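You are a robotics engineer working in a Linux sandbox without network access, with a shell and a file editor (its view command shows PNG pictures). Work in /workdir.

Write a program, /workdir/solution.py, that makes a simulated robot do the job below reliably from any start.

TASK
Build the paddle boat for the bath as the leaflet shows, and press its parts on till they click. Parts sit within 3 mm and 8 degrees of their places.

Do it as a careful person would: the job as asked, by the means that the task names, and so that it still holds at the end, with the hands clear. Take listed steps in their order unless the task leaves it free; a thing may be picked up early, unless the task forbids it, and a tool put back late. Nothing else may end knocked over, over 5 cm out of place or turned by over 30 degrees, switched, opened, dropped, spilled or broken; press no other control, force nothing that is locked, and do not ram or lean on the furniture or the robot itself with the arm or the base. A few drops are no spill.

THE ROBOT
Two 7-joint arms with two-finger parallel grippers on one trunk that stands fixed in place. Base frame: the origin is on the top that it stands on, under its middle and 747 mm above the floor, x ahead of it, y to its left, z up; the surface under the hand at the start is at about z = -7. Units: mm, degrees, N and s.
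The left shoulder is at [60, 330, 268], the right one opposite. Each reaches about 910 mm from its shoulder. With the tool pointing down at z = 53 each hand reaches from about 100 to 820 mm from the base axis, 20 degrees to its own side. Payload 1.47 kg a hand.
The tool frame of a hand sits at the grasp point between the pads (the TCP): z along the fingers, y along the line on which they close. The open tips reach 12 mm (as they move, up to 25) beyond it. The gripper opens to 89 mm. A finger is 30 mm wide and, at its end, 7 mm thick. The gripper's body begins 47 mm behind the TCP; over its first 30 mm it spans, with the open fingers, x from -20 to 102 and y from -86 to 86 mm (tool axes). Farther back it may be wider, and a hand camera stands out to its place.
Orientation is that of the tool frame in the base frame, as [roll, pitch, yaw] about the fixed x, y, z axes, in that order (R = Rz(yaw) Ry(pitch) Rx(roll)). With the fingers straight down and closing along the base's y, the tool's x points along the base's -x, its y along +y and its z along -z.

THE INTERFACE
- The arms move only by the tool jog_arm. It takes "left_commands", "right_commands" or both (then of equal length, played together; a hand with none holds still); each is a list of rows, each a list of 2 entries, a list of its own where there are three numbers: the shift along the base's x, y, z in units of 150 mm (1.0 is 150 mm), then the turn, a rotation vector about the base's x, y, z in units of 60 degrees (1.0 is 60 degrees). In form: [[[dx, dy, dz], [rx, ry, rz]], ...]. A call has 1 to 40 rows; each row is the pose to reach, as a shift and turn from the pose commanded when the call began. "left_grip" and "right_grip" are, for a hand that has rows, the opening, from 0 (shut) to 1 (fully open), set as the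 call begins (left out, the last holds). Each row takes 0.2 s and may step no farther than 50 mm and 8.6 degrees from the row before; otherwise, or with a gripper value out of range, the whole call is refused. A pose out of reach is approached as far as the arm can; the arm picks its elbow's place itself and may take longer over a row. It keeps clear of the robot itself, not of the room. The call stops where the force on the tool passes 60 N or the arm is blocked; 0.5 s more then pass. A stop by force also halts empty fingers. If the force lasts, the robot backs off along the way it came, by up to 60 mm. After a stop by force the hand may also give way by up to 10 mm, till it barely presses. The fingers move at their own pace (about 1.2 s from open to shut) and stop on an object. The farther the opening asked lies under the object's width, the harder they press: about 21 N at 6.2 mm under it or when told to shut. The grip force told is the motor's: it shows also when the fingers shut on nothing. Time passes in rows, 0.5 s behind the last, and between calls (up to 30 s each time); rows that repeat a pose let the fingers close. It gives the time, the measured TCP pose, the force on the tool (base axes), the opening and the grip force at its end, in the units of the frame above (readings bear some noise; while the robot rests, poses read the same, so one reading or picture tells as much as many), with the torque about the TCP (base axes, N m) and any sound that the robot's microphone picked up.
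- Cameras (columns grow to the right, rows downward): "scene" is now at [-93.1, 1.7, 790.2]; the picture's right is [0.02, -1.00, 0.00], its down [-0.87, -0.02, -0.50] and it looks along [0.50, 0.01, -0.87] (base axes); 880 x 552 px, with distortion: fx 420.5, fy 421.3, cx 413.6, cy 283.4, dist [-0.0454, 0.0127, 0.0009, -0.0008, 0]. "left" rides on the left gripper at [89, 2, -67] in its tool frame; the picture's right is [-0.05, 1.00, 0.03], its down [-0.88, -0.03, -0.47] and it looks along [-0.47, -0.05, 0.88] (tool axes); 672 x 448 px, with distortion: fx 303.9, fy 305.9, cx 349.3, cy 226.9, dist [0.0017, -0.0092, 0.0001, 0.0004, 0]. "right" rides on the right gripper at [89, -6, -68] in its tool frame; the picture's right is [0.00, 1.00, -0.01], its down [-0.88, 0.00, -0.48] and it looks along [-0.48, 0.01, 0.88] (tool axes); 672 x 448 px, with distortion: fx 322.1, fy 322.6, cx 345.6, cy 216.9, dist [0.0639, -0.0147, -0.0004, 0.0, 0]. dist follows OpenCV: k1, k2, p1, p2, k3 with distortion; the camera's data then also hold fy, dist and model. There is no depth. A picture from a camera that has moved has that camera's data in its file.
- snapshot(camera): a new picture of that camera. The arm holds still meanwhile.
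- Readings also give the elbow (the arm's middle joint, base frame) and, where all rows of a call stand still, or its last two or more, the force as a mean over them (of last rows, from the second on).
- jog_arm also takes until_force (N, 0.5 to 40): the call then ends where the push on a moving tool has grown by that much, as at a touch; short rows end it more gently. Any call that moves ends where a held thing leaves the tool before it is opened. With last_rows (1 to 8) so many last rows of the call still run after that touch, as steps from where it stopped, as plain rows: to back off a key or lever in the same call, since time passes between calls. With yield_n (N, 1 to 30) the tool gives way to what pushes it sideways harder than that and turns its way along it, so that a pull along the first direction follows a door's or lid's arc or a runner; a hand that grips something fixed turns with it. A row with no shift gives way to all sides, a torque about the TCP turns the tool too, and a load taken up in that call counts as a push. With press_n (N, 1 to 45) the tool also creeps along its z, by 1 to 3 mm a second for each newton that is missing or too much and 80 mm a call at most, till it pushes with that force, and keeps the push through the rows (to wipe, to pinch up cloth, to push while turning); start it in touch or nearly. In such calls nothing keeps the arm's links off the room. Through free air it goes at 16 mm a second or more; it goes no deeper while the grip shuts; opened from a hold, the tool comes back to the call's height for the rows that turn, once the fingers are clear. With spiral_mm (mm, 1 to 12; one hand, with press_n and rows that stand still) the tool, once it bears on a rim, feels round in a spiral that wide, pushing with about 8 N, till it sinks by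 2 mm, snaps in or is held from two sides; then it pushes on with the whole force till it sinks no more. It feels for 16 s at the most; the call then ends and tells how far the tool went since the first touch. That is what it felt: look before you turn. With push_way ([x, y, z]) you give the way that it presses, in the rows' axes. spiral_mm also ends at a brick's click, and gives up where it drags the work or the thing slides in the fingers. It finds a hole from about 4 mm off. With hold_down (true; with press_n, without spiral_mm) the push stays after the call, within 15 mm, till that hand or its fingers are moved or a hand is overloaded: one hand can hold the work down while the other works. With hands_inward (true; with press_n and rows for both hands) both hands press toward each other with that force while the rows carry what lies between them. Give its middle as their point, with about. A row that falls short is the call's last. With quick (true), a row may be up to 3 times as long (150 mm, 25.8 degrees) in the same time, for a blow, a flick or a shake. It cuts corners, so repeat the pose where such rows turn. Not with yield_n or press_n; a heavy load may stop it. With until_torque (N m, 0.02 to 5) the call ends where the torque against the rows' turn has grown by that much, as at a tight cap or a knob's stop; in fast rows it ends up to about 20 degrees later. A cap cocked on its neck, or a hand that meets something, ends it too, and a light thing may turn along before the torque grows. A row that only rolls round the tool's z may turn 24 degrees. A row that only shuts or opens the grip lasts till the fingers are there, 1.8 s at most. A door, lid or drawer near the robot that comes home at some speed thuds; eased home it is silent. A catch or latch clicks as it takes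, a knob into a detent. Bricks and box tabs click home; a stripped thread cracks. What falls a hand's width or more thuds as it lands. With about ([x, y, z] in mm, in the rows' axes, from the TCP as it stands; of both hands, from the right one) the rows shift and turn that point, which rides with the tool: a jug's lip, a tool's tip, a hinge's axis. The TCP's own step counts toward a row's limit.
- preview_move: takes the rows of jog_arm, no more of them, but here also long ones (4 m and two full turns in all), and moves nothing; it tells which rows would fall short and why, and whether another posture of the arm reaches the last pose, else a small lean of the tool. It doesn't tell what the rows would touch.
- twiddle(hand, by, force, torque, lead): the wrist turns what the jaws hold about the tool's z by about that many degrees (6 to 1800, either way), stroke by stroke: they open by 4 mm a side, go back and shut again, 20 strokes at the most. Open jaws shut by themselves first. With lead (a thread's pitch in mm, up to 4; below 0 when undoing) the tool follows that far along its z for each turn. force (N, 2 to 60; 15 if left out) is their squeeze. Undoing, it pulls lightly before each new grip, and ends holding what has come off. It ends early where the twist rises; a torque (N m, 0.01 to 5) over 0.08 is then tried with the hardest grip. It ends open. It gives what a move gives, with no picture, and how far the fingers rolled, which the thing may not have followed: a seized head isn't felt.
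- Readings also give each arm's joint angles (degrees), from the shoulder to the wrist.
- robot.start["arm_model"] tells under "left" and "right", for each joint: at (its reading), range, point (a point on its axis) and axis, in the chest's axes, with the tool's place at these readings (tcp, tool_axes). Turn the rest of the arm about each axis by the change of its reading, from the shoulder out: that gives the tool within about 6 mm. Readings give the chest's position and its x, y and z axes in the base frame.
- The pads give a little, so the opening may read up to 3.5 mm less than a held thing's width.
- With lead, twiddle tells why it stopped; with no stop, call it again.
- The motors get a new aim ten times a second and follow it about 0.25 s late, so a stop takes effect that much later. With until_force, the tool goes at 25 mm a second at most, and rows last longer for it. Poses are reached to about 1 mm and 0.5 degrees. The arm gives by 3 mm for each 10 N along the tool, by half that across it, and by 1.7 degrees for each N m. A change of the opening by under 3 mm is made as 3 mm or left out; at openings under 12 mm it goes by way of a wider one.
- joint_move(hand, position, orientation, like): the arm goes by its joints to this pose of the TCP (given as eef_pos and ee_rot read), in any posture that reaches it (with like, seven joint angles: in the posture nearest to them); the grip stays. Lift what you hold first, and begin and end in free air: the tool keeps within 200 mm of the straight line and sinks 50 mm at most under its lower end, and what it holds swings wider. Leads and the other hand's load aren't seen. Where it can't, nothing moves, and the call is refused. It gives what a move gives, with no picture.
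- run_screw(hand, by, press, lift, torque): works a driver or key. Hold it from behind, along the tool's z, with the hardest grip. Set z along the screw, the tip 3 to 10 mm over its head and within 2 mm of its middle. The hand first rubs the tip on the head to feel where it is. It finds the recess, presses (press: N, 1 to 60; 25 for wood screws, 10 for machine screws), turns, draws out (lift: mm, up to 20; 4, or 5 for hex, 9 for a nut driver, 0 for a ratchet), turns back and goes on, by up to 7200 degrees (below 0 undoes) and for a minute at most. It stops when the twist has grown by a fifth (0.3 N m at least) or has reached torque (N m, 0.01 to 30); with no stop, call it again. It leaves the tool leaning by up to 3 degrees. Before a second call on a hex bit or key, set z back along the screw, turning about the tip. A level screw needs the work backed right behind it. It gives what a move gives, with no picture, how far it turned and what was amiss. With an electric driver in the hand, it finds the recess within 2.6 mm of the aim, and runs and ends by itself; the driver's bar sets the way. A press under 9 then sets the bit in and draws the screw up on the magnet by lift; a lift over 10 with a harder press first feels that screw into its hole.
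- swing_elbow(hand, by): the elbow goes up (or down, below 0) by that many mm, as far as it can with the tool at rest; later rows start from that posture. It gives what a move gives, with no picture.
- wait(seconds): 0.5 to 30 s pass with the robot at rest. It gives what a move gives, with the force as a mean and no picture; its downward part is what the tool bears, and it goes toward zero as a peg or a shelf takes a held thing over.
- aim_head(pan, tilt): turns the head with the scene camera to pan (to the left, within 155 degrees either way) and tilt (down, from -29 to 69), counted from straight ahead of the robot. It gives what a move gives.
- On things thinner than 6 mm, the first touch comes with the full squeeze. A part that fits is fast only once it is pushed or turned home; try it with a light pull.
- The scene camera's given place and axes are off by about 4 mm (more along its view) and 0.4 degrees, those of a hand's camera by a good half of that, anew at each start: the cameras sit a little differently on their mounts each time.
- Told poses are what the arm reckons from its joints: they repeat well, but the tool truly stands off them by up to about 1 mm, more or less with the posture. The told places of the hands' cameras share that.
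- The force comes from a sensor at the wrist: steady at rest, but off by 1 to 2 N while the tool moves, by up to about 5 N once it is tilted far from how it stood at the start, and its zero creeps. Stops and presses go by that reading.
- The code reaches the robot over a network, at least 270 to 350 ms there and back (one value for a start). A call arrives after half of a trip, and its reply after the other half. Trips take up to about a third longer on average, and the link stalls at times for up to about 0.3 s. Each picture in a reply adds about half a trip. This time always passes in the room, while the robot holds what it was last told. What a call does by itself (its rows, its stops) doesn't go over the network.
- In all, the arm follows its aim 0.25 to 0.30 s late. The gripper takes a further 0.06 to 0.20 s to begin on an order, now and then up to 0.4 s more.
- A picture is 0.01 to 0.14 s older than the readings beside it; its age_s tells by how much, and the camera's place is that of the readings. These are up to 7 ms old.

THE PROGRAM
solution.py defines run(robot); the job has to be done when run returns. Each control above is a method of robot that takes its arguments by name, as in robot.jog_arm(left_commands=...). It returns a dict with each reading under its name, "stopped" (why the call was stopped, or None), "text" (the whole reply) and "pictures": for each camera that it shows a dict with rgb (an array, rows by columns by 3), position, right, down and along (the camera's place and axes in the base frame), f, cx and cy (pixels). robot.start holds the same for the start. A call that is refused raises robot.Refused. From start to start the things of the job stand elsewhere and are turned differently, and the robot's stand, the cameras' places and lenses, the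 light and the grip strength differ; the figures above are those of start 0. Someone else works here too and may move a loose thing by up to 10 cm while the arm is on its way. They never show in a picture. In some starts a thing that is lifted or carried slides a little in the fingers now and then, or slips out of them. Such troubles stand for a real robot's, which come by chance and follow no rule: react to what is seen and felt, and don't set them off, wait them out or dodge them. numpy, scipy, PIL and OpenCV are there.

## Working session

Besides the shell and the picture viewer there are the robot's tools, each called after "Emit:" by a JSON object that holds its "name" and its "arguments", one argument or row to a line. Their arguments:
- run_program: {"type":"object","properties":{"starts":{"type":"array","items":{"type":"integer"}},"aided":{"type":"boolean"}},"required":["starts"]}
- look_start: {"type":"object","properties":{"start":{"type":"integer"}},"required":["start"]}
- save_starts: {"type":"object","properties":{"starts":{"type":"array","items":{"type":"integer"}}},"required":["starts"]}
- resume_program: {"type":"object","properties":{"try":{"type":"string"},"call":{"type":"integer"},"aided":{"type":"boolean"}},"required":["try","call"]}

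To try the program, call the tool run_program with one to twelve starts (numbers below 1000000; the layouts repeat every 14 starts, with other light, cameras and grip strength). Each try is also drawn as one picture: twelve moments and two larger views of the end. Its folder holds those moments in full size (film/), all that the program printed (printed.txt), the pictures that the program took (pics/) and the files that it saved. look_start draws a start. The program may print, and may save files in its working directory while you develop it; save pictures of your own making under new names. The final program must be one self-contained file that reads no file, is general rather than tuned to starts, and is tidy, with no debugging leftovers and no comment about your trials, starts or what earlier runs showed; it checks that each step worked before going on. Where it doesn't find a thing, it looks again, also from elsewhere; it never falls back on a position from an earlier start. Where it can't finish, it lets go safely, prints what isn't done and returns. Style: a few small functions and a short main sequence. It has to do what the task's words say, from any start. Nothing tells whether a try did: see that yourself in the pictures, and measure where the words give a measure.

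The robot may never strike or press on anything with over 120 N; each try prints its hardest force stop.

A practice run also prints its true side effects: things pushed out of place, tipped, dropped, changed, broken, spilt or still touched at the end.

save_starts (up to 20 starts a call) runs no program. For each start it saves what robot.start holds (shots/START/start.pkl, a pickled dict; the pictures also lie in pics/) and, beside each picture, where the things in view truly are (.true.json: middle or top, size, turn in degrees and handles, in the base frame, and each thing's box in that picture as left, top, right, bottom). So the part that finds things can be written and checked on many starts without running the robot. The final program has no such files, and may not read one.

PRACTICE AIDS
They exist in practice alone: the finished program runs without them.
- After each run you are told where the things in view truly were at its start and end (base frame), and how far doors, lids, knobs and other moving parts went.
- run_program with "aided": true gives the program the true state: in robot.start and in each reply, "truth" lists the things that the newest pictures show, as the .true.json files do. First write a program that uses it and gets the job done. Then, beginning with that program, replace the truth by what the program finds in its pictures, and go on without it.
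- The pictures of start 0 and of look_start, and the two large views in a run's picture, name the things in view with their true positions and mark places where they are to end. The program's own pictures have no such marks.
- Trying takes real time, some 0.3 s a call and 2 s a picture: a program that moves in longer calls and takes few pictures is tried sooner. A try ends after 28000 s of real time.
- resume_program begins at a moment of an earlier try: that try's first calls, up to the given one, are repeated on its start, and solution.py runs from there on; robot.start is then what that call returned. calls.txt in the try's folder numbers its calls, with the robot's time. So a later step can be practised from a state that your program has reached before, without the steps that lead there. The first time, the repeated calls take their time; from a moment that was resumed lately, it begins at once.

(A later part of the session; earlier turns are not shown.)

View /workdir/v/a.png

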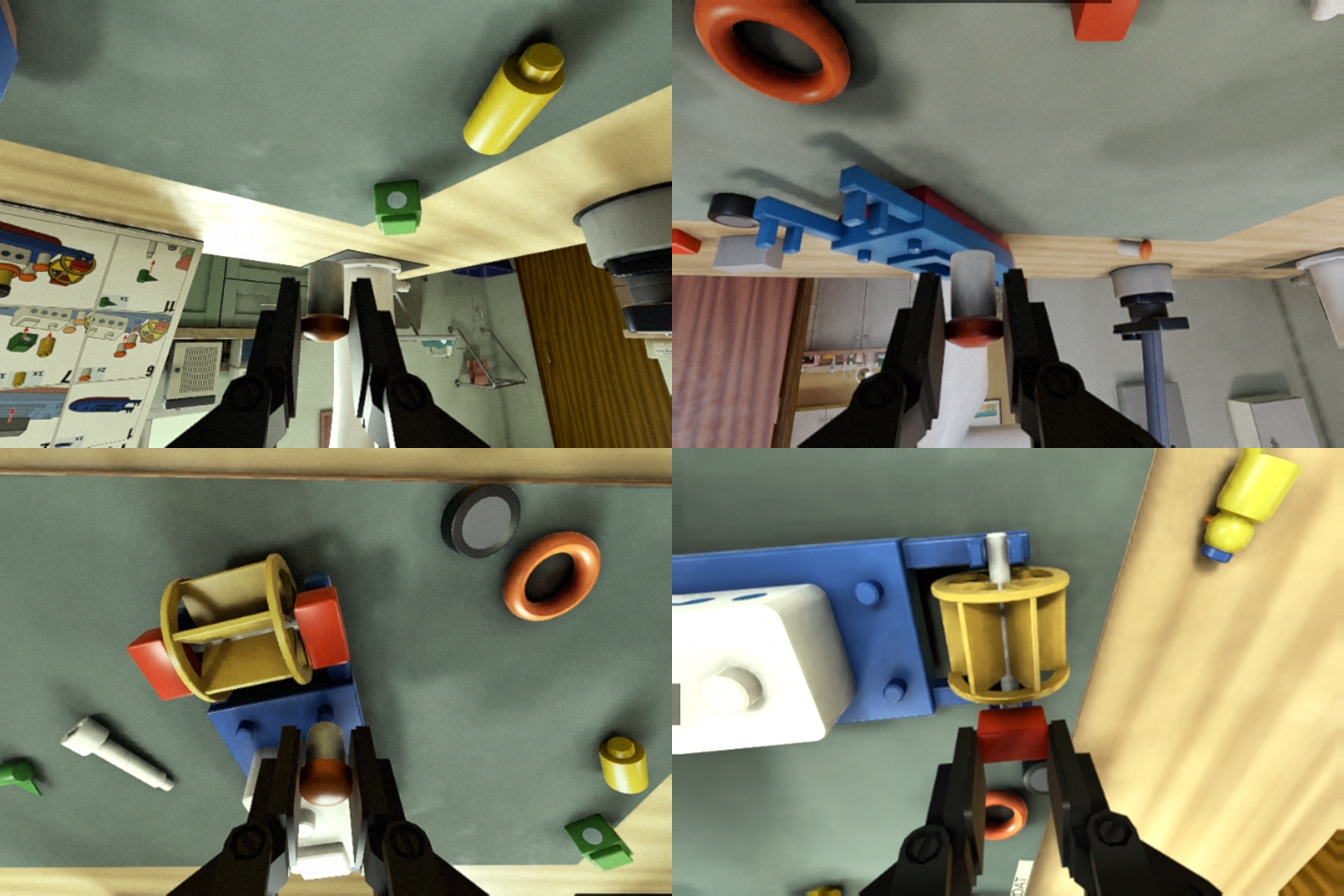

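```bash
cd /workdir && wc -l src/*.py && cat src/a_*.py src/b_*.py src/c_*.py
```

```text
   74 src/a_geometry.py
  100 src/b_shapes.py
  109 src/c_parts.py
  142 src/d_views.py
  138 src/e_finding.py
  124 src/f_arm.py
   92 src/g_hand.py
  144 src/h_bench.py
   98 src/i_moving.py
  173 src/j_survey.py
  145 src/k_grasps.py
  193 src/l_skills.py
 1532 total
"""Builds the paddle boat: finds each part by its shape, stands it up if need be, and presses it on.

Lengths are in mm. A pose is a 4x4 matrix. A part's origin is under its middle, with z up as it is
fitted and x toward the bow.
"""
import copy
import functools
import itertools
from collections import namedtuple
from contextlib import suppress

import cv2
import numpy as np
from scipy import ndimage
from scipy.optimize import least_squares
from scipy.sparse.csgraph import dijkstra
from scipy.spatial import ConvexHull, cKDTree
from scipy.spatial.distance import cdist
from scipy.spatial.transform import Rotation

HANDS = ("left", "right")
UP = np.array([0.0, 0.0, 1.0])
inverse, norm = np.linalg.inv, np.linalg.norm


class Failed(Exception):
    """A step did not work."""


# ---------------------------------------------------------------- poses

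def unit(v):
    v = np.asarray(v, float)
    return v / np.maximum(norm(v, axis=-1, keepdims=True), 1e-9)


def pose(place=(0, 0, 0), turn=(0, 0, 0)):
    """The pose at a place, turned by a rotation vector in degrees."""
    out = np.eye(4)
    out[:3, :3] = cv2.Rodrigues(np.radians(np.asarray(turn, float)))[0]
    out[:3, 3] = place
    return out


def yawed(angle):
    return pose(turn=(0, 0, angle))


def apply(at, points):
    return np.asarray(points, float) @ at[:3, :3].T + at[:3, 3]


def between(a, b):
    """The shift and the turn that lead from pose a to pose b."""
    turn = Rotation.from_matrix(b[:3, :3] @ a[:3, :3].T).as_rotvec(degrees=True)
    return b[:3, 3] - a[:3, 3], turn


def apart(a, b):
    return tuple(norm(v) for v in between(a, b))


def lean(at):
    """Degrees between a pose's z and the vertical."""
    return np.degrees(np.arccos(np.clip(at[..., 2, 2], -1, 1)))


def grid(*axes):
    return np.stack(np.meshgrid(*axes, indexing="ij"), -1).reshape(-1, len(axes)).astype(float)


def draw_by_weight(weights, count):
    """So many indices, spread evenly by weight."""
    return np.searchsorted(np.cumsum(weights), (np.arange(count) + 0.5) / count * np.sum(weights))


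# ---------------------------------------------------------------- shapes

BLUE, RED, ORANGE, YELLOW, GREEN, WHITE, GREY, BLACK, BOARD, ANY = range(10)


def loft(core, out, profile, colour):
    """A solid as a stack of rings; each step of the profile is (offset, z) or (offset, z, colour).

    A profile that ends where it began is a hoop; any other gets flat ends.
    """
    rings = [np.c_[core + out * step[0], np.full(len(out), step[1])] for step in profile]
    colours = [step[2] if len(step) > 2 else colour for step in profile]
    if profile[0] == profile[-1]:
        return np.array(rings), colours[1:]
    ends = [np.broadcast_to(ring.mean(0), ring.shape) for ring in (rings[0], rings[-1])]
    return np.array([ends[0], *rings, ends[1]]), colours + colours[-1:]


def circle(degrees):
    return np.c_[np.cos(np.radians(degrees)), np.sin(np.radians(degrees))]


def lathe(profile, colour, x=0, y=0):
    return loft(np.array([x, y]), circle(np.arange(0, 360, 12)), profile, colour)


def block(length, width, profile, colour, corner=1.0, x=0, y=0):
    signs = np.repeat([[1, 1], [-1, 1], [-1, -1], [1, -1]], 3, 0)
    out = circle(np.add.outer([0, 90, 180, 270], [0, 45, 90]).ravel())
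    core = signs * [length / 2 - corner, width / 2 - corner] + out * corner + [x, y]
    return loft(core, signs, profile, colour)


def peg(size, low, high, chamfer=1.0):
    return [(size, low), (size, high - chamfer), (size - chamfer, high)]


def socket(size, depth):
    return [(size, depth, ANY), (size, 0, ANY)]


def arc(radius, z, across, up, degrees):
    return [(round(radius + across * c, 3), round(z + up * s, 3)) for c, s in circle(degrees)]


def moved(solid, place=(0, 0, 0), turn=(0, 0, 0)):
    return apply(pose(place, turn), solid[0]), solid[1]


class Shape:
    """The faces of some solids, with points spread over their edges and their skin."""

    def __init__(self, solids, scale=1.0):
        faces, edges = zip(*(self.mesh(rings * scale, colours) for rings, colours in solids))
        self.faces, self.normals, colours = (np.concatenate(v) for v in zip(*faces))
        start, run, sides, marked = (np.concatenate(v) for v in zip(*edges))
        corners = self.faces.reshape(-1, 3)
        self.middle = (corners.min(0) + corners.max(0)) / 2
        self.radius = norm(corners - self.middle, axis=1).max()
        self.corners = np.unique(corners.round(2), axis=0)
        length = norm(run, axis=1)
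        count = np.ceil(length / np.clip(self.radius / 20, 1, 2.5)).astype(int)
        i = np.repeat(np.arange(len(count)), count)
        share = (np.arange(len(i)) - (np.cumsum(count) - count)[i] + 0.5) / count[i]
        self.edge, self.edge_run = start[i] + run[i] * share[:, None], unit(run[i])
        self.edge_sides, self.edge_marked, self.edge_length = sides[i], marked[i], length[i] / count[i]
        self.edge_sharp = (sides[i, 0] * sides[i, 1]).sum(1) < 0.75
        self.spread_skin(colours)
        self.planes = ConvexHull(self.corners).equations

    def holds(self, points, margin=0):
        """Which points lie within the shape's convex hull."""
        return (points @ self.planes[:, :3].T + self.planes[:, 3]).max(1) < margin

    @staticmethod
    def mesh(rings, colours):
        ahead = np.roll(rings, -1, 1)
        normals = unit(np.cross(ahead[1:] - rings[:-1], rings[1:] - ahead[:-1]))
        tint = np.repeat(np.array(colours)[:, None], rings.shape[1], 1)
        faces = np.concatenate([np.stack([rings[:-1], ahead[:-1], ahead[1:]], 2),
                                np.stack([rings[:-1], ahead[1:], rings[1:]], 2)]).reshape(-1, 3, 3)
        real = norm(np.cross(faces[:, 1] - faces[:, 0], faces[:, 2] - faces[:, 0]), axis=1) > 1e-3
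        own = np.r_[normals, normals].reshape(-1, 3)
        neighbour = np.r_[np.roll(normals, 1, 0), np.roll(normals, 1, 1)].reshape(-1, 3)
        start = np.r_[rings[:-1], rings[:-1]].reshape(-1, 3)
        run = np.r_[ahead[:-1], rings[1:]].reshape(-1, 3) - start
        marked = np.r_[tint != np.roll(tint, 1, 0), np.zeros(tint.shape, bool)].ravel()
        return ((faces[real], own[real], np.r_[tint, tint].ravel()[real]),
                (start, run, np.stack([own, neighbour], 1), marked))

    def spread_skin(self, colours):
        sides = self.faces[:, 1:] - self.faces[:, :1]
        area = np.cumsum(norm(np.cross(sides[:, 0], sides[:, 1]), axis=1) / 2)
        i = np.searchsorted(area, np.arange(0, area[-1], 0.5))
        mix = np.random.default_rng(0).dirichlet([1, 1, 1], len(i))
        self.dust = np.einsum("nk,nkj->nj", mix, self.faces[i])
        some = slice(None, None, min(len(i) // 300, 50))
        self.skin, self.skin_normals, self.skin_colours = self.dust[some], self.normals[i[some]], colours[i[some]]


# ---------------------------------------------------------------- the kit, at its nominal size

def hull_solids():
    half = [(-75.2, 40), (60, 40), (95, 30), (118, 14.2)]
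    deck = np.array([(x, -y) for x, y in half] + [(126.2, 0)] + half[::-1])
    sides = [(-7.6, 0, RED), (0, 18, RED), (0, 35.2), (-0.5, 36)]
    hatch = [(0, z) for z in (36, 40.4, 41.2, 41.2, 39.7, 18)]
    rings, colours = loft(deck, (deck - [4, 0]) / [79, 40], sides + hatch, BLUE)
    limits = np.array([(39, 22.7), (39, 22.7), (38.2, 21.9), (26.3, 14.3)] + [(24.8, 12.8)] * 3)[:, None]
    rings[5:, :, :2] = np.clip(rings[5:, :, :2], -limits, limits)
    studs = [lathe(peg(4.4, 36, 44), BLUE, x, y) for x, y in ((-61.4, 22.1), (-61.4, -22.1), (66.1, 0), (103.3, 0))]
    arms = [block(54.3, 10.7, peg(0, 18.8, 29.9, 0.6), BLUE, 0.7, -99.15, y) for y in (-33.6, 33.6)]
    prongs = [block(5.3, 9, peg(0, 29.9, 46), BLUE, 1, x, y) for x in (-119.9, -105.3) for y in (-33.6, 33.6)]
    return [(rings, colours), *studs, *arms, *prongs]


def wheel_solids():
    rims = [lathe([(22, a), (27.8, a), (27.8, a + 2.6), (22, a + 2.6), (22, a)], YELLOW) for a in (-22, 19.4)]
    paddles = [moved(block(53.2, 2.6, [(0, -20.4), (0, 20.4)], YELLOW, 0.2), turn=(0, 0, a)) for a in (0, 60, 120)]
    return [moved(s, (0, 0, 27.8), (90, 0, 0)) for s in (*rims, *paddles, lathe([(4.1, -39), (4.1, 39)], WHITE))]


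def porthole(radius, x, z, width):
    return moved(lathe([(radius, -width / 2 - 0.1), (radius, width / 2 + 0.1)], ANY), (x, 0, z), (90, 0, 0))


def pennant():
    corners = np.array([(-6, 4.3), (-6, 22.6), (-30.5, 13.9)])
    return moved(loft(corners, 0 * corners, [(0, -0.4), (0, 0.4)], GREEN), turn=(90, 0, 0))


SOLIDS = {
    "hull": hull_solids(),
    "cabin": [block(86, 53, socket(-3.5, 14) + peg(0, 0, 32), WHITE, 5), lathe(peg(6.9, 32, 40), WHITE, -21),
              block(26, 30, peg(0, 32, 39), WHITE, 2, 22), *(porthole(5, x, 18.6, 53) for x in (-27, -9, 9, 27))],
    "wheel": wheel_solids(),
    "wheelhouse": [block(34, 38, socket(-3.5, 7) + peg(0, 0, 26), GREEN, 3.6),
                   block(26, 30, peg(0, 26, 32), GREEN, 2), porthole(7.2, 0, 15.5, 38)],
    "roof": [block(40, 46, socket(-6.5, 7) + [(0, 0), (0, 12), (-2.5, 14)], RED, 3)],
    "ballast": [block(48.6, 24.7, [(-1, 0)] + peg(0, 1, 31), GREY, 1.8)],
    "ring": [lathe(arc(17.2, 5.9, 4.5, 5.9, np.arange(0, 361, 20)), ORANGE)],
    "duck": [lathe(socket(4.8, 9) + [(12.5, 0), (12.5, 19), (11, 22.4)], YELLOW),
             lathe(arc(0, 30.9, 10.6, 10.6, np.arange(-60, 61, 20)), YELLOW), lathe(peg(7.5, 38.4, 44), BLUE),
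             lathe(arc(0, 28.9, 5.4, 2.2, np.arange(-75, 76, 30)), ORANGE, 9.7)],
    "stack": [lathe(socket(7.4, 8) + peg(12.1, 0, 40, 0.7) + peg(7.1, 40, 47), YELLOW)],
    "mast": [lathe(socket(5, 9) + peg(10.5, 0, 15.6) + [(6.1, 15.6), (6.1, 69.3)] + peg(4.1, 69.3, 80), WHITE)],
    "vent": [lathe(socket(5.5, 9) + [(8.6, 0), (8.6, 23.6)], WHITE),
             lathe([(11.3, 23.6), (11.3, 28.2), (9.9, 31.2), (4.2, 34)], ORANGE)],
    "crown": [lathe(socket(7.5, 8) + [(14.4, 0), (14.4, 14.3), (10.1, 15), (1, 15, GREY)], BLACK)],
    "flag": [lathe(socket(4.8, 9) + peg(7.9, 0, 24, 0.7), GREEN), pennant()],
    "clip": [block(27, 16, socket(-3, 8) + peg(0, 0, 15, 0.7), RED, 1.5)],
}


def faces(way, width, half, low, high, aside=0):
    return Hold(way, width, aside, grid(np.linspace(-half, half, 9), np.linspace(low, high, 9)))


# A hold: the way the jaws close (None for any), the width between them, how far off the middle, and the
# points of the part that a pad can touch.
Hold = namedtuple("Hold", "way width aside points")
# A kind of part: the degrees about z after which it looks the same (0: round), each (tilt, roll) in
# which it usually rests, those that it takes only after a fall, and its holds.
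Kind = namedtuple("Kind", "turn rests rare holds")
UPRIGHT, TIPPED = [(0, 0)], [(180, 0), (90, 0), (90, 90)]
KINDS = {
    "hull": Kind(360, UPRIGHT, [], [faces(90, 27.2, 8, 22, 35, aside) for aside in (-26.4, 26.4)]),
    "cabin": Kind(360, UPRIGHT, TIPPED + [(90, 180), (90, 270)], [faces(90, 53, 14, 8, 31)]),
    "wheel": Kind(180, [(tilt, 0) for tilt in (-15, 0, 15, 30)], [(54, 90)],
                  [Hold(90, 44, 0, 26.5 * circle(np.arange(0, 360, 10)) + [0, 27.8])]),
    "wheelhouse": Kind(180, UPRIGHT, TIPPED, [faces(0, 34, 14, 3, 25), faces(90, 38, 13, 3, 25)]),
    "roof": Kind(180, UPRIGHT, TIPPED, [faces(0, 40, 14, 1, 12), faces(90, 46, 14, 1, 12)]),
    "ballast": Kind(180, UPRIGHT, TIPPED[1:], [faces(90, 24.6, 14, 14, 30), faces(0, 48.7, 10, 14, 30)]),
    "ring": Kind(0, UPRIGHT, [], [faces(None, 42.5, 0, 4, 8)]),
    "duck": Kind(360, [(98, roll) for roll in range(0, 360, 45)] + UPRIGHT, [], [faces(None, 24.8, 0, 1, 19)]),
    "stack": Kind(0, [(90, 0)] + UPRIGHT, [], [faces(None, 24, 0, 14, 39)]),
    "mast": Kind(0, [(94.7, 0)] + UPRIGHT, [], [faces(None, 12.2, 0, 34, 60)]),
    "vent": Kind(0, [(83.5, 0)] + UPRIGHT, [], [faces(None, 22.8, 0, 23.6, 28.2)]),
    "crown": Kind(0, UPRIGHT, TIPPED[:2], [faces(None, 28.8, 0, 1, 14)]),
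    "flag": Kind(360, [(90, 90), (90, 270)] + UPRIGHT, TIPPED[:1],
                 [faces(90, 15.8, 0, 2, 23), faces(0, 38.2, 0, 12, 16, -11.3)]),
    "clip": Kind(180, UPRIGHT, TIPPED, [faces(0, 27, 6.5, 1, 14), faces(90, 16, 12, 1, 14)]),
}

# The leaflet's steps in their order: the part, what it goes on and where, over how many mm it slides
# on, and, if it has no catch to click, how high over its place it is let go.
Step = namedtuple("Step", "name parent place travel drop", defaults=[0])
STEPS = [
    Step("ballast", "hull", (0, 0, 18), 23, 4),
    Step("cabin", "hull", (0, 0, 36), 13),
    Step("wheel", "hull", (-112.6, 0, 6.2), 16, 1),
    Step("clip", "hull", (-112.6, 33.6, 38.5), 8),
    Step("clip", "hull", (-112.6, -33.6, 38.5), 8),
    Step("vent", "hull", (-61.4, 22.1, 36), 8),
    Step("vent", "hull", (-61.4, -22.1, 36), 8),
    Step("stack", "cabin", (-21, 0, 32), 8),
    Step("wheelhouse", "cabin", (22, 0, 32), 7),
    Step("ring", "stack", (0, 0, 0), 47, 3),
    Step("crown", "stack", (0, 0, 40), 7),
    Step("roof", "wheelhouse", (0, 0, 26), 6),
    Step("duck", "hull", (66.1, 0, 36), 8),
    Step("mast", "hull", (103.3, 0, 36), 8),
    Step("flag", "mast", (0, 0, 69.3), 11),
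]
FOREDECK = np.array([84.7, 0, 36])
BOARD_SIZE = np.array([670, 330, 7])
LEAFLET = Shape([moved(block(420, 297, [(0, -2), (0, 0)], ANY, y=148.5), turn=(60, 0, 0))])
```

```bash
cd /workdir && cat src/d_*.py src/e_*.py src/f_*.py src/g_*.py
```

```text
# ---------------------------------------------------------------- pictures and edge fitting

class View:
    """An undistorted picture with its camera's pose and the things that may hide others in it."""

    def __init__(self, picture):
        self.matrix = np.array([[picture["f"], 0, picture["cx"]],
                                [0, picture.get("fy", picture["f"]), picture["cy"]], [0, 0, 1.0]])
        self.size = np.array(picture["rgb"].shape[1::-1])
        maps = cv2.initUndistortRectifyMap(self.matrix, np.array(picture.get("dist", [0.0] * 5), float),
                                           None, self.matrix, tuple(self.size), cv2.CV_32F)
        self.rgb = cv2.remap(np.ascontiguousarray(picture["rgb"]), *maps, cv2.INTER_CUBIC,
                             borderMode=cv2.BORDER_REPLICATE)
        self.lab = cv2.GaussianBlur(cv2.cvtColor(np.float32(self.rgb) / 255, cv2.COLOR_RGB2Lab), (0, 0), 0.6)
        self.camera = pose(picture["position"])
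        axes = np.c_[picture["right"], picture["down"], picture["along"]]
        self.camera[:3, :3] = Rotation.from_matrix(axes).as_matrix()
        self.open, self.robot = np.ones(self.rgb.shape[:2], bool), []
        self.colours = self.odd = self.edges = self.hand = self.tool = None

    @property
    def eye(self):
        return self.camera[:3, 3]

    def project(self, points):
        """Pixels and depths."""
        local = (points - self.eye) @ self.camera[:3, :3] @ self.matrix.T
        depth = np.maximum(local[..., 2], 1.0)
        return local[..., :2] / depth[..., None], depth

    def read(self, image, pixels, *layer):
        at = np.clip(np.rint(pixels), 0, self.size - 1).astype(int)
        return image[(*layer, at[..., 1], at[..., 0])]

    def cover(self, bodies):
        """Leaves out the parts of the picture that some convex bodies hide."""
        self.open = np.ones(self.rgb.shape[:2], bool)
        for pixels, depth in map(self.project, bodies):
            if depth.min() > 10:
                cv2.fillConvexPoly(self.open.view(np.uint8), cv2.convexHull(np.int32(pixels)), 0)

    def shows(self, pixels):
        return ((pixels > 4) & (pixels < self.size - 5)).all(-1) & self.read(self.open, pixels)


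def hidden(eye, points, things):
    """Which points lie behind one of the (shape, pose) pairs."""
    out = np.zeros(len(points), bool)
    for shape, at in things:
        origin = apply(inverse(at), eye)
        rays = apply(inverse(at), points) - origin
        near = norm(np.cross(unit(rays), shape.middle - origin), axis=1) < shape.radius
        rays = np.float32(rays[near] - 1.5 * unit(rays[near]))
        faces = shape.faces - origin
        offset = (faces[:, 0] * shape.normals).sum(1)
        front = offset < -1e-6
        behind = rays @ np.float32(shape.normals[front] / offset[front, None]).T > 1
        for k in range(3):
            behind &= rays @ np.float32(unit(np.cross(faces[front, k], faces[front, k - 1]))).T > 0
        out[near] |= behind.any(1)
    return out


def outline(view, shape, at, others=(), most=1500, silhouette=False):
    """The edge points of a shape that show in a view, their normals in the picture, and their weights."""
    facing = np.einsum("nkj,nj->nk", shape.edge_sides, unit(apply(inverse(at), view.eye) - shape.edge))
    rim = facing[:, 0] * facing[:, 1] < 0
    i = np.flatnonzero(rim | ((facing.min(1) > 0.15) & (shape.edge_sharp | shape.edge_marked)))
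    stride = 1 + len(i) // most
    i = i[::stride]
    bulge = unit(shape.edge_sides[i].sum(1))
    seen = view.shows(view.project(apply(at, shape.edge[i]))[0])
    probes = apply(at, shape.edge[i] + 0.2 * bulge)[seen]
    seen[seen] = ~hidden(view.eye, probes + silhouette * (probes - view.eye), [(shape, at), *others])
    i, bulge = i[seen], bulge[seen]
    pixels = view.project(apply(at, shape.edge[i]))[0]
    run = view.project(apply(at, shape.edge[i] + shape.edge_run[i]))[0] - pixels
    outward = view.project(apply(at, shape.edge[i] + bulge))[0] - pixels
    across = run[:, ::-1] * [1, -1]
    normals = unit(np.where((rim & ~shape.edge_sharp)[i, None], outward, across))
    normals *= np.where((normals * outward).sum(1) < 0, -1, 1)[:, None]
    weights = stride * shape.edge_length[i] * np.abs((across * normals).sum(1))
    return shape.edge[i], normals, weights * np.where((rim | shape.edge_marked)[i], 1, 0.2)


def find_edges(view, pixels, normals, span):
    """For each pixel, how far along its normal the likeliest edge lies, and how clear it is (0 to 1)."""
    steps = np.arange(-span - 1, span + 1.01, 0.5)
    line = pixels[:, None] + steps[:, None] * normals[:, None]
    along = (normals[:, ::-1] * [1, -1])[:, None]
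    strips = [cv2.remap(view.lab, np.float32(line + k * along), None, cv2.INTER_CUBIC,
                        borderMode=cv2.BORDER_REPLICATE) for k in (-1, 0, 1)]
    mean = sum(strips) / 3
    slope = norm(mean[:, 2:] - mean[:, :-2], axis=2)
    sideways = norm(strips[2] - strips[0], axis=2)[:, 2:-2] / 2
    before, here, after = slope[:, :-2], slope[:, 1:-1], slope[:, 2:]
    clear = here ** 2 / (here ** 2 + 9) * ((here >= before) & (here > after) & (sideways < 0.6 * here))
    best = np.arange(len(line)), (clear * here ** 0.3 * np.exp(-(steps[2:-2] / span) ** 2)).argmax(1)
    bend = np.minimum(before[best] + after[best] - 2 * here[best], -1e-6)
    return steps[2:-2][best[1]] + np.clip((before[best] - after[best]) / bend / 4, -0.25, 0.25), clear[best]


def fit(views, shape, at, doubt, others=(), spans=(6, 4, 2.5, 2), frame=None, focus=None, silhouette=False):
    """Moves a shape till its edges lie on those of the views; gives its pose and the share that agree.

    doubt: how far it may be off, as shift (3), turn (3) and size (in percent) in the given frame.
    focus: a point of the shape around which the edges count most.
    """
    frame = pose(apply(at, shape.middle)) if frame is None else frame
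    local, free = inverse(frame) @ at, np.flatnonzero(doubt)
    basis = np.eye(7)[free] * np.array(doubt, float)[free, None]

    def placed(x):
        v = x @ basis
        return frame @ pose(v[:3], v[3:6]) @ np.diag([1 + v[6] / 100] * 3 + [1]) @ local

    def misses(x):
        now = placed(x)
        return np.concatenate([(v.project(apply(now, p))[0] * n).sum(1) - aim for v, p, n, aim in pairs])

    x = np.zeros(len(free))
    for span in spans:
        pairs, weights, clarity = [], [], []
        for view in views:
            points, normals, weight = outline(view, shape, placed(x), others, silhouette=silhouette)
            if len(points) > 8:
                pixels = view.project(apply(placed(x), points))[0]
                offset, clear = find_edges(view, pixels, normals, span)
                pairs.append((view, points, normals, (pixels * normals).sum(1) + offset))
                weights.append(weight if focus is None else weight / (1 + ((points - focus) ** 2).sum(1) / 900))
                clarity.append(clear)
        if not pairs:
            return at, 0.0
        weights, clarity = np.concatenate(weights), np.concatenate(clarity)
        for _ in range(4):
            miss = misses(x)
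            slopes = np.array([(misses(x + d) - miss) / 1e-3 for d in np.eye(len(x)) * 1e-3])
            trust = 0.3 * weights * clarity / (1 + (miss / (0.35 * span)) ** 2) ** 2
            x = x - np.linalg.solve((slopes * trust) @ slopes.T + np.eye(len(x)), (slopes * trust) @ miss + x)
    return placed(x), np.average(clarity * np.exp(-misses(x) ** 2 / 1.5), weights=weights + 1e-9)


# ---------------------------------------------------------------- finding things

BOARD_TINT = np.array([0.92, 1.0, 0.95])
MAP_X, MAP_Y = np.arange(-40, 1080, 4), np.arange(-900, 900, 4)


def within(value, low, high, soft):
    return np.clip(np.minimum(value - low, high - value) / soft + 0.5, 0, 1)


def board_tint(views, middle):
    """The board's colour in one camera: the least red of the dull colours round a point on it."""
    points = middle + grid(range(-200, 201, 8), range(-200, 201, 8), [0])
    seen = [(view, view.project(points)[0]) for view in views]
    rgb = np.concatenate([view.read(cv2.blur(view.rgb, (5, 5)), at[view.shows(at)]) for view, at in seen]) + 1.0
    rgb = rgb[(rgb.min(1) > 0.65 * rgb.max(1)) & (rgb.min(1) > 45) & (rgb.max(1) < 245)]
    if len(rgb) < 300:
        return BOARD_TINT
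    rgb = rgb[np.argsort(rgb[:, 0] / rgb[:, 1:].mean(1))[len(rgb) // 10:len(rgb) // 2]]
    return np.median(rgb / rgb[:, 1:2], axis=0)


def classify(view, tint):
    """Gives a view its maps of the kit's colours and of edges in eight directions."""
    rgb = np.float32((cv2.GaussianBlur(view.rgb, (0, 0), 0.8) + 1.0) / tint)
    hue, sat, value = cv2.split(cv2.cvtColor(rgb * np.float32(BOARD_TINT), cv2.COLOR_RGB2HSV))
    hue = (hue + 60) % 360 - 60
    board = within(np.ptp(np.log(cv2.blur(rgb, (5, 5))), axis=2), -1, 0.1, 0.04) * (value > 35) * view.open
    value /= np.median(value[board > 0.5]) if board.mean() > 0.05 else 0.7 * np.median(value)
    warm = (hue > 10) & (hue < 55) & (sat > 0.15)
    vivid = within(sat, 0.35, 2, 0.15)
    if warm.mean() > 0.08:
        vivid *= within(np.hypot((hue - np.median(hue[warm])) / 7, (sat - np.median(sat[warm])) / 0.13), 1, 99, 0.6)
    pale = within(sat, -1, 0.17, 0.08)
    view.colours = np.uint8(255 * np.array([
        within(hue, 197, 245, 10) * within(sat, 0.2, 2, 0.1), within(hue, -30, 19, 8) * within(sat, 0.3, 2, 0.15),
        within(hue, 11, 38, 6) * vivid, within(hue, 37, 68, 6) * vivid,
        within(hue, 80, 140, 10) * within(sat, 0.22, 2, 0.1), pale * within(value, 1.2, 9, 0.3),
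        pale * np.maximum(within(value, 1.12, 1.9, 0.2), 0.7 - 0.3 * board),
        within(value, -1, 0.55, 0.3) * within(sat * value, -1, 0.12, 0.08), board * within(value, 0.4, 1.5, 0.2)]))
    ground = cv2.resize(cv2.medianBlur(view.rgb[::4, ::4].copy(), 31), tuple(view.size))
    contrast = ((view.lab - cv2.cvtColor(np.float32(ground) / 255, cv2.COLOR_RGB2Lab)) ** 2) @ [1, 3, 3]
    view.odd = np.float16(contrast / (contrast + 400))
    across, down = (cv2.Sobel(view.lab, -1, *order, scale=1 / 8) for order in ((1, 0), (0, 1)))
    slopes = np.array([((np.float32(c) * across + np.float32(s) * down) ** 2).sum(2)
                       for c, s in circle(np.arange(8) * 22.5)])
    edges = np.uint8(255 * slopes / (slopes + 4 * np.roll(slopes, 4, 0) + 12))
    view.edges = np.array([cv2.dilate(layer, np.ones((3, 3))) for layer in edges])


def plan_view(views, images, z):
    """The mean of one image for each view, as seen from straight above the level z."""
    points, total, weight = grid(MAP_X, MAP_Y, [z]), 0, 1e-3
    for view, image in zip(views, images):
        pixels = view.project(points)[0]
        trust = view.shows(pixels) * (300 / norm(points - view.eye, axis=1)) ** 3
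        total, weight = total + trust * view.read(image, pixels) / 255, weight + trust
    return (total / weight).reshape(len(MAP_X), -1)


def blobs(views, shape, z):
    """Places where a patch of a shape's colours stands out, and how clearly."""
    colours = np.flatnonzero(np.bincount(shape.skin_colours)[:BOARD] > 0.08 * len(shape.skin))
    size = shape.radius / 4
    shown = plan_view(views, [view.colours[colours].max(0) * (view.odd if size < 20 else 1) for view in views], z)
    shown = ndimage.grey_closing(np.sqrt(shown), 6)
    peaks = ndimage.gaussian_filter(shown, size / 3) - ndimage.gaussian_filter(shown, size)
    i, j = np.nonzero((peaks == ndimage.maximum_filter(peaks, int(min(size, 7)) * 2 + 1)) & (peaks > 0.04))
    return np.c_[MAP_X[i], MAP_Y[j], np.full(len(i), z)], peaks[i, j]


def colour_share(view, shape, at, offsets, others=()):
    """For some offsets in the picture, how much of a shape's visible skin has its colour."""
    points = apply(at, shape.skin)
    facing = (shape.skin_normals @ at[:3, :3].T * unit(view.eye - points)).sum(1)
    rarity = np.bincount(shape.skin_colours)[shape.skin_colours] ** -0.5
    i = draw_by_weight(facing * (facing > 0.3) * (shape.skin_colours != ANY) * rarity, 48)
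    i = i[view.shows(view.project(points[i])[0]) & ~hidden(view.eye, points[i], [(shape, at), *others])]
    hits = view.read(view.colours, view.project(points[i])[0] + offsets[:, None], shape.skin_colours[i])
    return (hits.sum(1) / 255 + 0.5) / (len(i) + 1)


def edge_share(view, shape, at, offsets):
    """For some offsets in the picture, how much of a shape's outline lies near like edges."""
    points, normals, weights = outline(view, shape, at, most=90)
    way = np.rint(np.arctan2(normals[:, 1], normals[:, 0]) * 8 / np.pi).astype(int) % 8
    hits = view.read(view.edges, view.project(apply(at, points))[0] + offsets[:, None], way)
    return hits @ weights / (255 * weights.sum() + 1)


def resting(shape, turned, place):
    """The pose in which a shape, turned so, rests with its middle over a place."""
    corners, middle = apply(turned, shape.corners), apply(turned, shape.middle)
    return pose(place - np.array([*middle[:2], corners[:, 2].min()])) @ turned


def guesses(views, part, rests, place, levels):
    """The likeliest few poses of a part that rests near a place, on one of some levels."""
    shape, found = part.shape, []
    steps = np.linspace(-1, 1, 17) * (8 + 0.45 * shape.radius)
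    shifts = grid(steps, steps, np.subtract(levels, levels[0]))
    for tilt, roll in rests:
        turn = 360 if tilt % 180 and (roll or part.name != "wheel") else part.kind.turn
        for yaw in np.arange(0, turn or 1, np.clip(450 // shape.radius, 5, 15)):
            at = resting(shape, yawed(yaw) @ pose(turn=(0, tilt, 0)) @ yawed(roll), [*place[:2], levels[0]])
            middle, score = apply(at, shape.middle), 0
            for view in views:
                offsets = view.project(middle + shifts)[0] - view.project(middle)[0]
                score += edge_share(view, shape, at, offsets) * (0.3 + colour_share(view, shape, at, offsets))
            found.append((score.max(), pose(shifts[score.argmax()]) @ at))
    found.sort(key=lambda pair: -pair[0])
    distinct = []
    for score, at in found:
        if score > 0.8 * found[0][0] and len(distinct) < 4 and all(apart(at, other)[1] > 25 for other in distinct):
            distinct.append(at)
    return distinct


Match = namedtuple("Match", "share at")


def refine(views, shape, at, others, doubt=(4, 4, 2, 6, 6, 8, 0), **options):
    """Fits a shape and tells how well its edges and colours agree."""
    at, share = fit(views, shape, at, doubt, others, **options)
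    lengths = [outline(view, shape, at, others)[2].sum() + 1e-6 for view in views]
    colours = [colour_share(view, shape, at, np.zeros((1, 2)), others)[0] for view in views]
    share *= np.interp(np.average(colours, weights=lengths), [0.1, 0.5, 1], [0, 0.9, 1])
    return Match(share, at)


def best_views(views, point, radius, others, count=3):
    """The nearest views that show most of a disc round a point."""
    probes = point + 0.7 * radius * unit(grid([-1, 0, 1], [-1, 0, 1], [0]))
    shown = [np.mean(view.shows(view.project(probes)[0]) & ~hidden(view.eye, probes, others)) for view in views]
    worth = [share ** 2 / norm(view.eye - point) for view, share in zip(views, shown)]
    return [views[i] for i in np.argsort(worth)[::-1] if shown[i] > 0.4][:count]


# ---------------------------------------------------------------- arm and gripper models

class Arm:
    """Kinematics of one arm, for many postures (in degrees) at once."""

    def __init__(self, model, chest):
        self.zero = np.array(model["at"], float)
        self.low, self.high = np.array(model["range"], float).T + [[5], [-5]]
        self.points = apply(chest, model["point"])
        self.axes = unit(model["axis"]) @ chest[:3, :3].T
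        self.tool = pose(model["tcp"])
        self.tool[:3, :3] = Rotation.from_matrix(np.transpose(model["tool_axes"])).as_matrix()
        self.tool = chest @ self.tool
        self.shoulder = self.points[0]

    def forward(self, postures):
        """Tool poses, and the places and axes of the joints."""
        angles = np.radians(np.atleast_2d(postures) - self.zero)[..., None, None]
        turn, shift = np.tile(np.eye(3), (len(angles), 1, 1)), 0
        points, axes = [], []
        for k, (point, axis) in enumerate(zip(self.points, self.axes)):
            points.append(turn @ point + shift)
            axes.append(turn @ axis)
            spin = np.cross(np.eye(3), axis)
            turn = turn @ (np.eye(3) + np.sin(angles[:, k]) * spin + (1 - np.cos(angles[:, k])) * (spin @ spin))
            shift = points[-1] - turn @ point
        tools = np.tile(np.eye(4), (len(angles), 1, 1))
        tools[:, :3, :3], tools[:, :3, 3] = turn, shift
        return tools @ self.tool, np.stack(points, 1), np.stack(axes, 1)

    def first_guess(self, tools):
        """Elbow-up postures that face the given tool poses."""
        out = tools[:, :3, 3] - 200 * tools[:, :3, 2] - self.shoulder
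        postures = np.tile([0.0, 15, 0, 110, 0, 55, 0], (len(tools), 1))
        postures[:, 0] = np.degrees(np.arctan2(out[:, 1], out[:, 0])) * np.sign(self.axes[0, 2])
        now, _, axes = self.forward(postures)
        rest = Rotation.from_matrix(tools[:, :3, :3] @ now[:, :3, :3].transpose(0, 2, 1)).as_quat()
        postures[:, 6] = np.degrees(2 * np.arctan2((rest[:, :3] * axes[:, 6]).sum(1), rest[:, 3]))
        return postures

    def solve(self, tools, postures=None):
        """Postures for some tool poses, with the elbow up, and by how much they miss."""
        fresh = postures is None
        postures = self.first_guess(tools) if fresh else np.array(np.atleast_2d(postures), float)
        ease = np.array([1, 1, 0.15, 1, 1, 1, 1])
        for damping in np.geomspace(80, 4, 22 if fresh else 10):
            now, points, axes = self.forward(postures)
            twist = np.cross(now[:, :3, :3], tools[:, :3, :3], axis=1).sum(2) / 2
            miss = np.c_[tools[:, :3, 3] - now[:, :3, 3], 300 * twist]
            slopes = np.dstack([np.cross(axes, now[:, None, :3, 3] - points), 300 * axes]) * ease[:, None]
            pull = np.linalg.solve(slopes.transpose(0, 2, 1) @ slopes + damping ** 2 * np.eye(6), miss[..., None])
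            postures += np.clip(np.degrees(slopes @ pull)[..., 0] * ease, -25, 25)
            if fresh:
                postures[:, 6] = (postures[:, 6] + 180) % 360 - 180
            postures[:, :6] = np.clip(postures, self.low, self.high)[:, :6]
        beyond = np.abs(postures - np.clip(postures, self.low, self.high)).max(1)
        return postures, norm(miss, axis=1) + 5 * beyond

    def balls(self, postures):
        """Balls (x, y, z, radius) that cover the links: the column's four first, then outward."""
        _, points, axes = self.forward(postures)
        shoulder, _, upper, elbow, wrist, _, flange = points.transpose(1, 0, 2)
        forearm = axes[:, 4] * ((wrist - elbow) * axes[:, 4]).sum(1, keepdims=True)
        knob = flange - axes[:, 6] * ((flange - wrist) * axes[:, 6]).sum(1, keepdims=True)
        balls = [(shoulder - k * UP, 64) for k in (240, 160, 80, 0)]
        balls += [(shoulder + k * axes[:, 1], 62) for k in (-55, 55)]
        balls += [(shoulder + k * (upper - shoulder), 70) for k in (0.3, 0.55, 0.8)]
        balls += [(elbow + k * axes[:, 3], 60) for k in (-50, 50)]
        balls += [(wrist - k * forearm, 56) for k in (0.8, 0.6, 0.4, 0.2)]
        balls += [(wrist, 68), (knob, 52), ((knob + flange) / 2, 50), (flange, 48)]
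        return np.stack([np.c_[at, np.full(len(at), radius)] for at, radius in balls], 1)

    def strain(self, postures):
        """A cost that grows toward the joints' limits, a stretched or folded elbow and a straight wrist."""
        slack = np.minimum(postures - self.low, self.high - postures)
        elbow, wrist = postures[:, 3], postures[:, 5]
        return (20 * np.exp(-np.maximum(slack, 0) / 6).sum(1) + 0.02 * np.maximum(50 - elbow, 0) ** 2
                + 0.03 * np.abs(postures[:, [2, 4]]).sum(1) + 4 * np.exp(-(wrist / 10) ** 2))


def fingertip(width):
    """How far the fingers reach beyond the TCP at some opening."""
    return np.sqrt(55 ** 2 - (width / 2 - 9) ** 2) - 30


def hand_boxes(width, opening):
    """Boxes (lower and upper corners) round the half y > 0 of a hand whose jaws move between two widths."""
    inner, outer, tip = width / 2, opening / 2, fingertip(min(max(18, width), opening))
    return np.array([[(-15.5, inner, tip - 18), (15.5, outer + 7.5, tip)],
                     [(-15.5, inner, tip - 36), (15.5, outer + 11, tip - 18)],
                     [(-15.5, inner, tip - 50), (15.5, outer + 22, tip - 36)],
                     [(-18, inner, -77), (18, outer + 42, tip - 50)],
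                     [(-22, 0, -77), (22, 52, -47)],
                     [(-43, 0, -160), (43, 57, -77)],
                     [(0, 0, -112), (108, 30, -52)]])


def box_corners(boxes):
    """The corners of some boxes and of their mirror images."""
    corners = boxes[:, :1] + grid([0, 1], [0, 1], [0, 1]) * (boxes[:, 1:] - boxes[:, :1])
    return np.r_[corners, corners * [1, -1, 1]]


def box_points(boxes):
    """Points all over some boxes and their mirror images, closer together on small ones."""
    points = []
    for low, high in boxes:
        counts = np.ceil((high - low) / np.clip((high - low).max() / 6, 4, 12)).astype(int) + 1
        shares = grid(*(np.linspace(0, 1, count) for count in counts))
        points.append(low + shares[(shares[:, 0] % 1 == 0) | (shares[:, 2] == 1)] * (high - low))
    return np.concatenate(points + [half * [1, -1, 1] for half in points])


def finger_plate(width, tip, corner, near, far):
    plate = block(width, tip + 40, [(0, -abs(far - near) / 2), (0, abs(far - near) / 2)], BLACK, corner, y=tip / 2 - 20)
    return moved(plate, (0.3, (near + far) / 2, -1.8), (90, 0, 0))


FULL_OPENING = 88.8
OPEN_FINGERS = Shape([finger_plate(width, tip, corner, side * near, side * far) for side in (-1, 1)
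                      for width, tip, corner, near, far in
                      ((29, 12.3, 2.4, 44.4, 46.1), (30.7, 13, 2.2, 46.1, 51.6), (30.7, -3.9, 0.3, 51.6, 52.3))])


# ---------------------------------------------------------------- the robot

class Hand:
    """One arm with its gripper and camera. The readings are shared with the other hand."""

    def __init__(self, robot, name, readings):
        self.robot, self.name, self.readings = robot, name, readings
        chest = pose(readings["chest position"])
        chest[:3, :3] = np.transpose(readings["chest axes"])
        self.arm = Arm(readings["arm_model"][name], chest)
        self.told_mount = self.mount = inverse(self.tool) @ View(readings["pictures"][name]).camera
        self.tint, self.clicked = BOARD_TINT, False
        self.other = self.held = self.grasp = None

    def read(self, what):
        return np.array(self.readings[f"{self.name}_{what}"], float)

    @property
    def tool(self):
        return pose(self.read("eef_pos"), Rotation.from_euler("xyz", self.read("ee_rot"), True).as_rotvec(True))

    @property
    def posture(self):
        return self.read("joint angles")

    @property
    def width(self):
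        return float(self.read("gripper_width"))

    @property
    def force(self):
        return self.read("wrist_force")

    def call(self, control, **arguments):
        try:
            reply = getattr(self.robot, control)(**arguments)
        except self.robot.Refused as refusal:
            raise Failed(str(refusal)) from refusal
        self.readings.update(reply)
        self.clicked |= "snap" in str(reply.get("heard"))
        return reply["stopped"]

    def jog(self, shift=(0, 0, 0), turn=(0, 0, 0), step=25, opening=None, **options):
        """A straight move from the commanded pose, by so many mm a row."""
        count = int(np.clip(np.ceil(max(norm(shift) / step, norm(turn) / 6)), 1, 40))
        whole = np.array([np.divide(shift, 150), np.divide(turn, 60)])
        options[f"{self.name}_commands"] = [(whole * (k + 1) / count).tolist() for k in range(count)]
        if opening is not None:
            options[f"{self.name}_grip"] = float(np.clip(opening / FULL_OPENING, 0, 1))
        return self.call("jog_arm", **options)

    def glide(self, target, **options):
        return self.jog(*between(self.tool, target), **options)

    def swing(self, posture):
        """A move by the joints."""
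        tool = self.arm.forward(posture)[0][0]
        angles = Rotation.from_matrix(tool[:3, :3]).as_euler("xyz", True)
        stopped = self.call("joint_move", hand=self.name, position=tool[:3, 3].tolist(),
                            orientation=angles.tolist(), like=posture.tolist())
        if stopped:
            raise Failed(stopped)

    def picture(self):
        view = View(self.robot.snapshot(camera=self.name)["pictures"][self.name])
        view.hand, view.tool = self, view.camera @ inverse(self.told_mount)
        for hand, tool in ((self, view.tool), (self.other, self.other.tool)):
            boxes = hand_boxes(hand.width, hand.width)[:3 if hand is self else None]
            balls = hand.arm.balls(hand.posture)[0, :9 if hand is self else None]
            view.robot += list(apply(tool, box_corners(boxes + [[-1], [1]])))
            view.robot += [ball[:3] + ball[3] * unit(grid(*[[-1, 0, 1]] * 3)) for ball in balls]
        return self.develop(view)

    def develop(self, view):
        """Applies what is known of the camera to one of its views, and leaves the robot out of it."""
        view.camera = view.tool @ self.mount
        view.cover(view.robot)
        classify(view, self.tint)
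        return view

    def calibrate(self, views):
        """Learns where the camera really sits from the open fingers, which stay sharp in a blend of views."""
        blend = copy.copy(views[0])
        blend.camera, blend.lab = self.told_mount, np.mean([view.lab for view in views], axis=0)
        blend.cover([grid([-18, 18], [-70, 70], [-42, -24])])
        fits = [fit([blend], OPEN_FINGERS, pose(shift), (4, 4, 4, 0, 0, 0, 0), spans=(12, 8, 5, 3, 2, 2),
                    silhouette=True) for shift in grid([-3, 3], [-4, 0, 4], [-3, 3])]
        at, share = max(fits, key=lambda pair: pair[1])
        if share > 0.5:
            self.mount = inverse(at) @ self.told_mount
```

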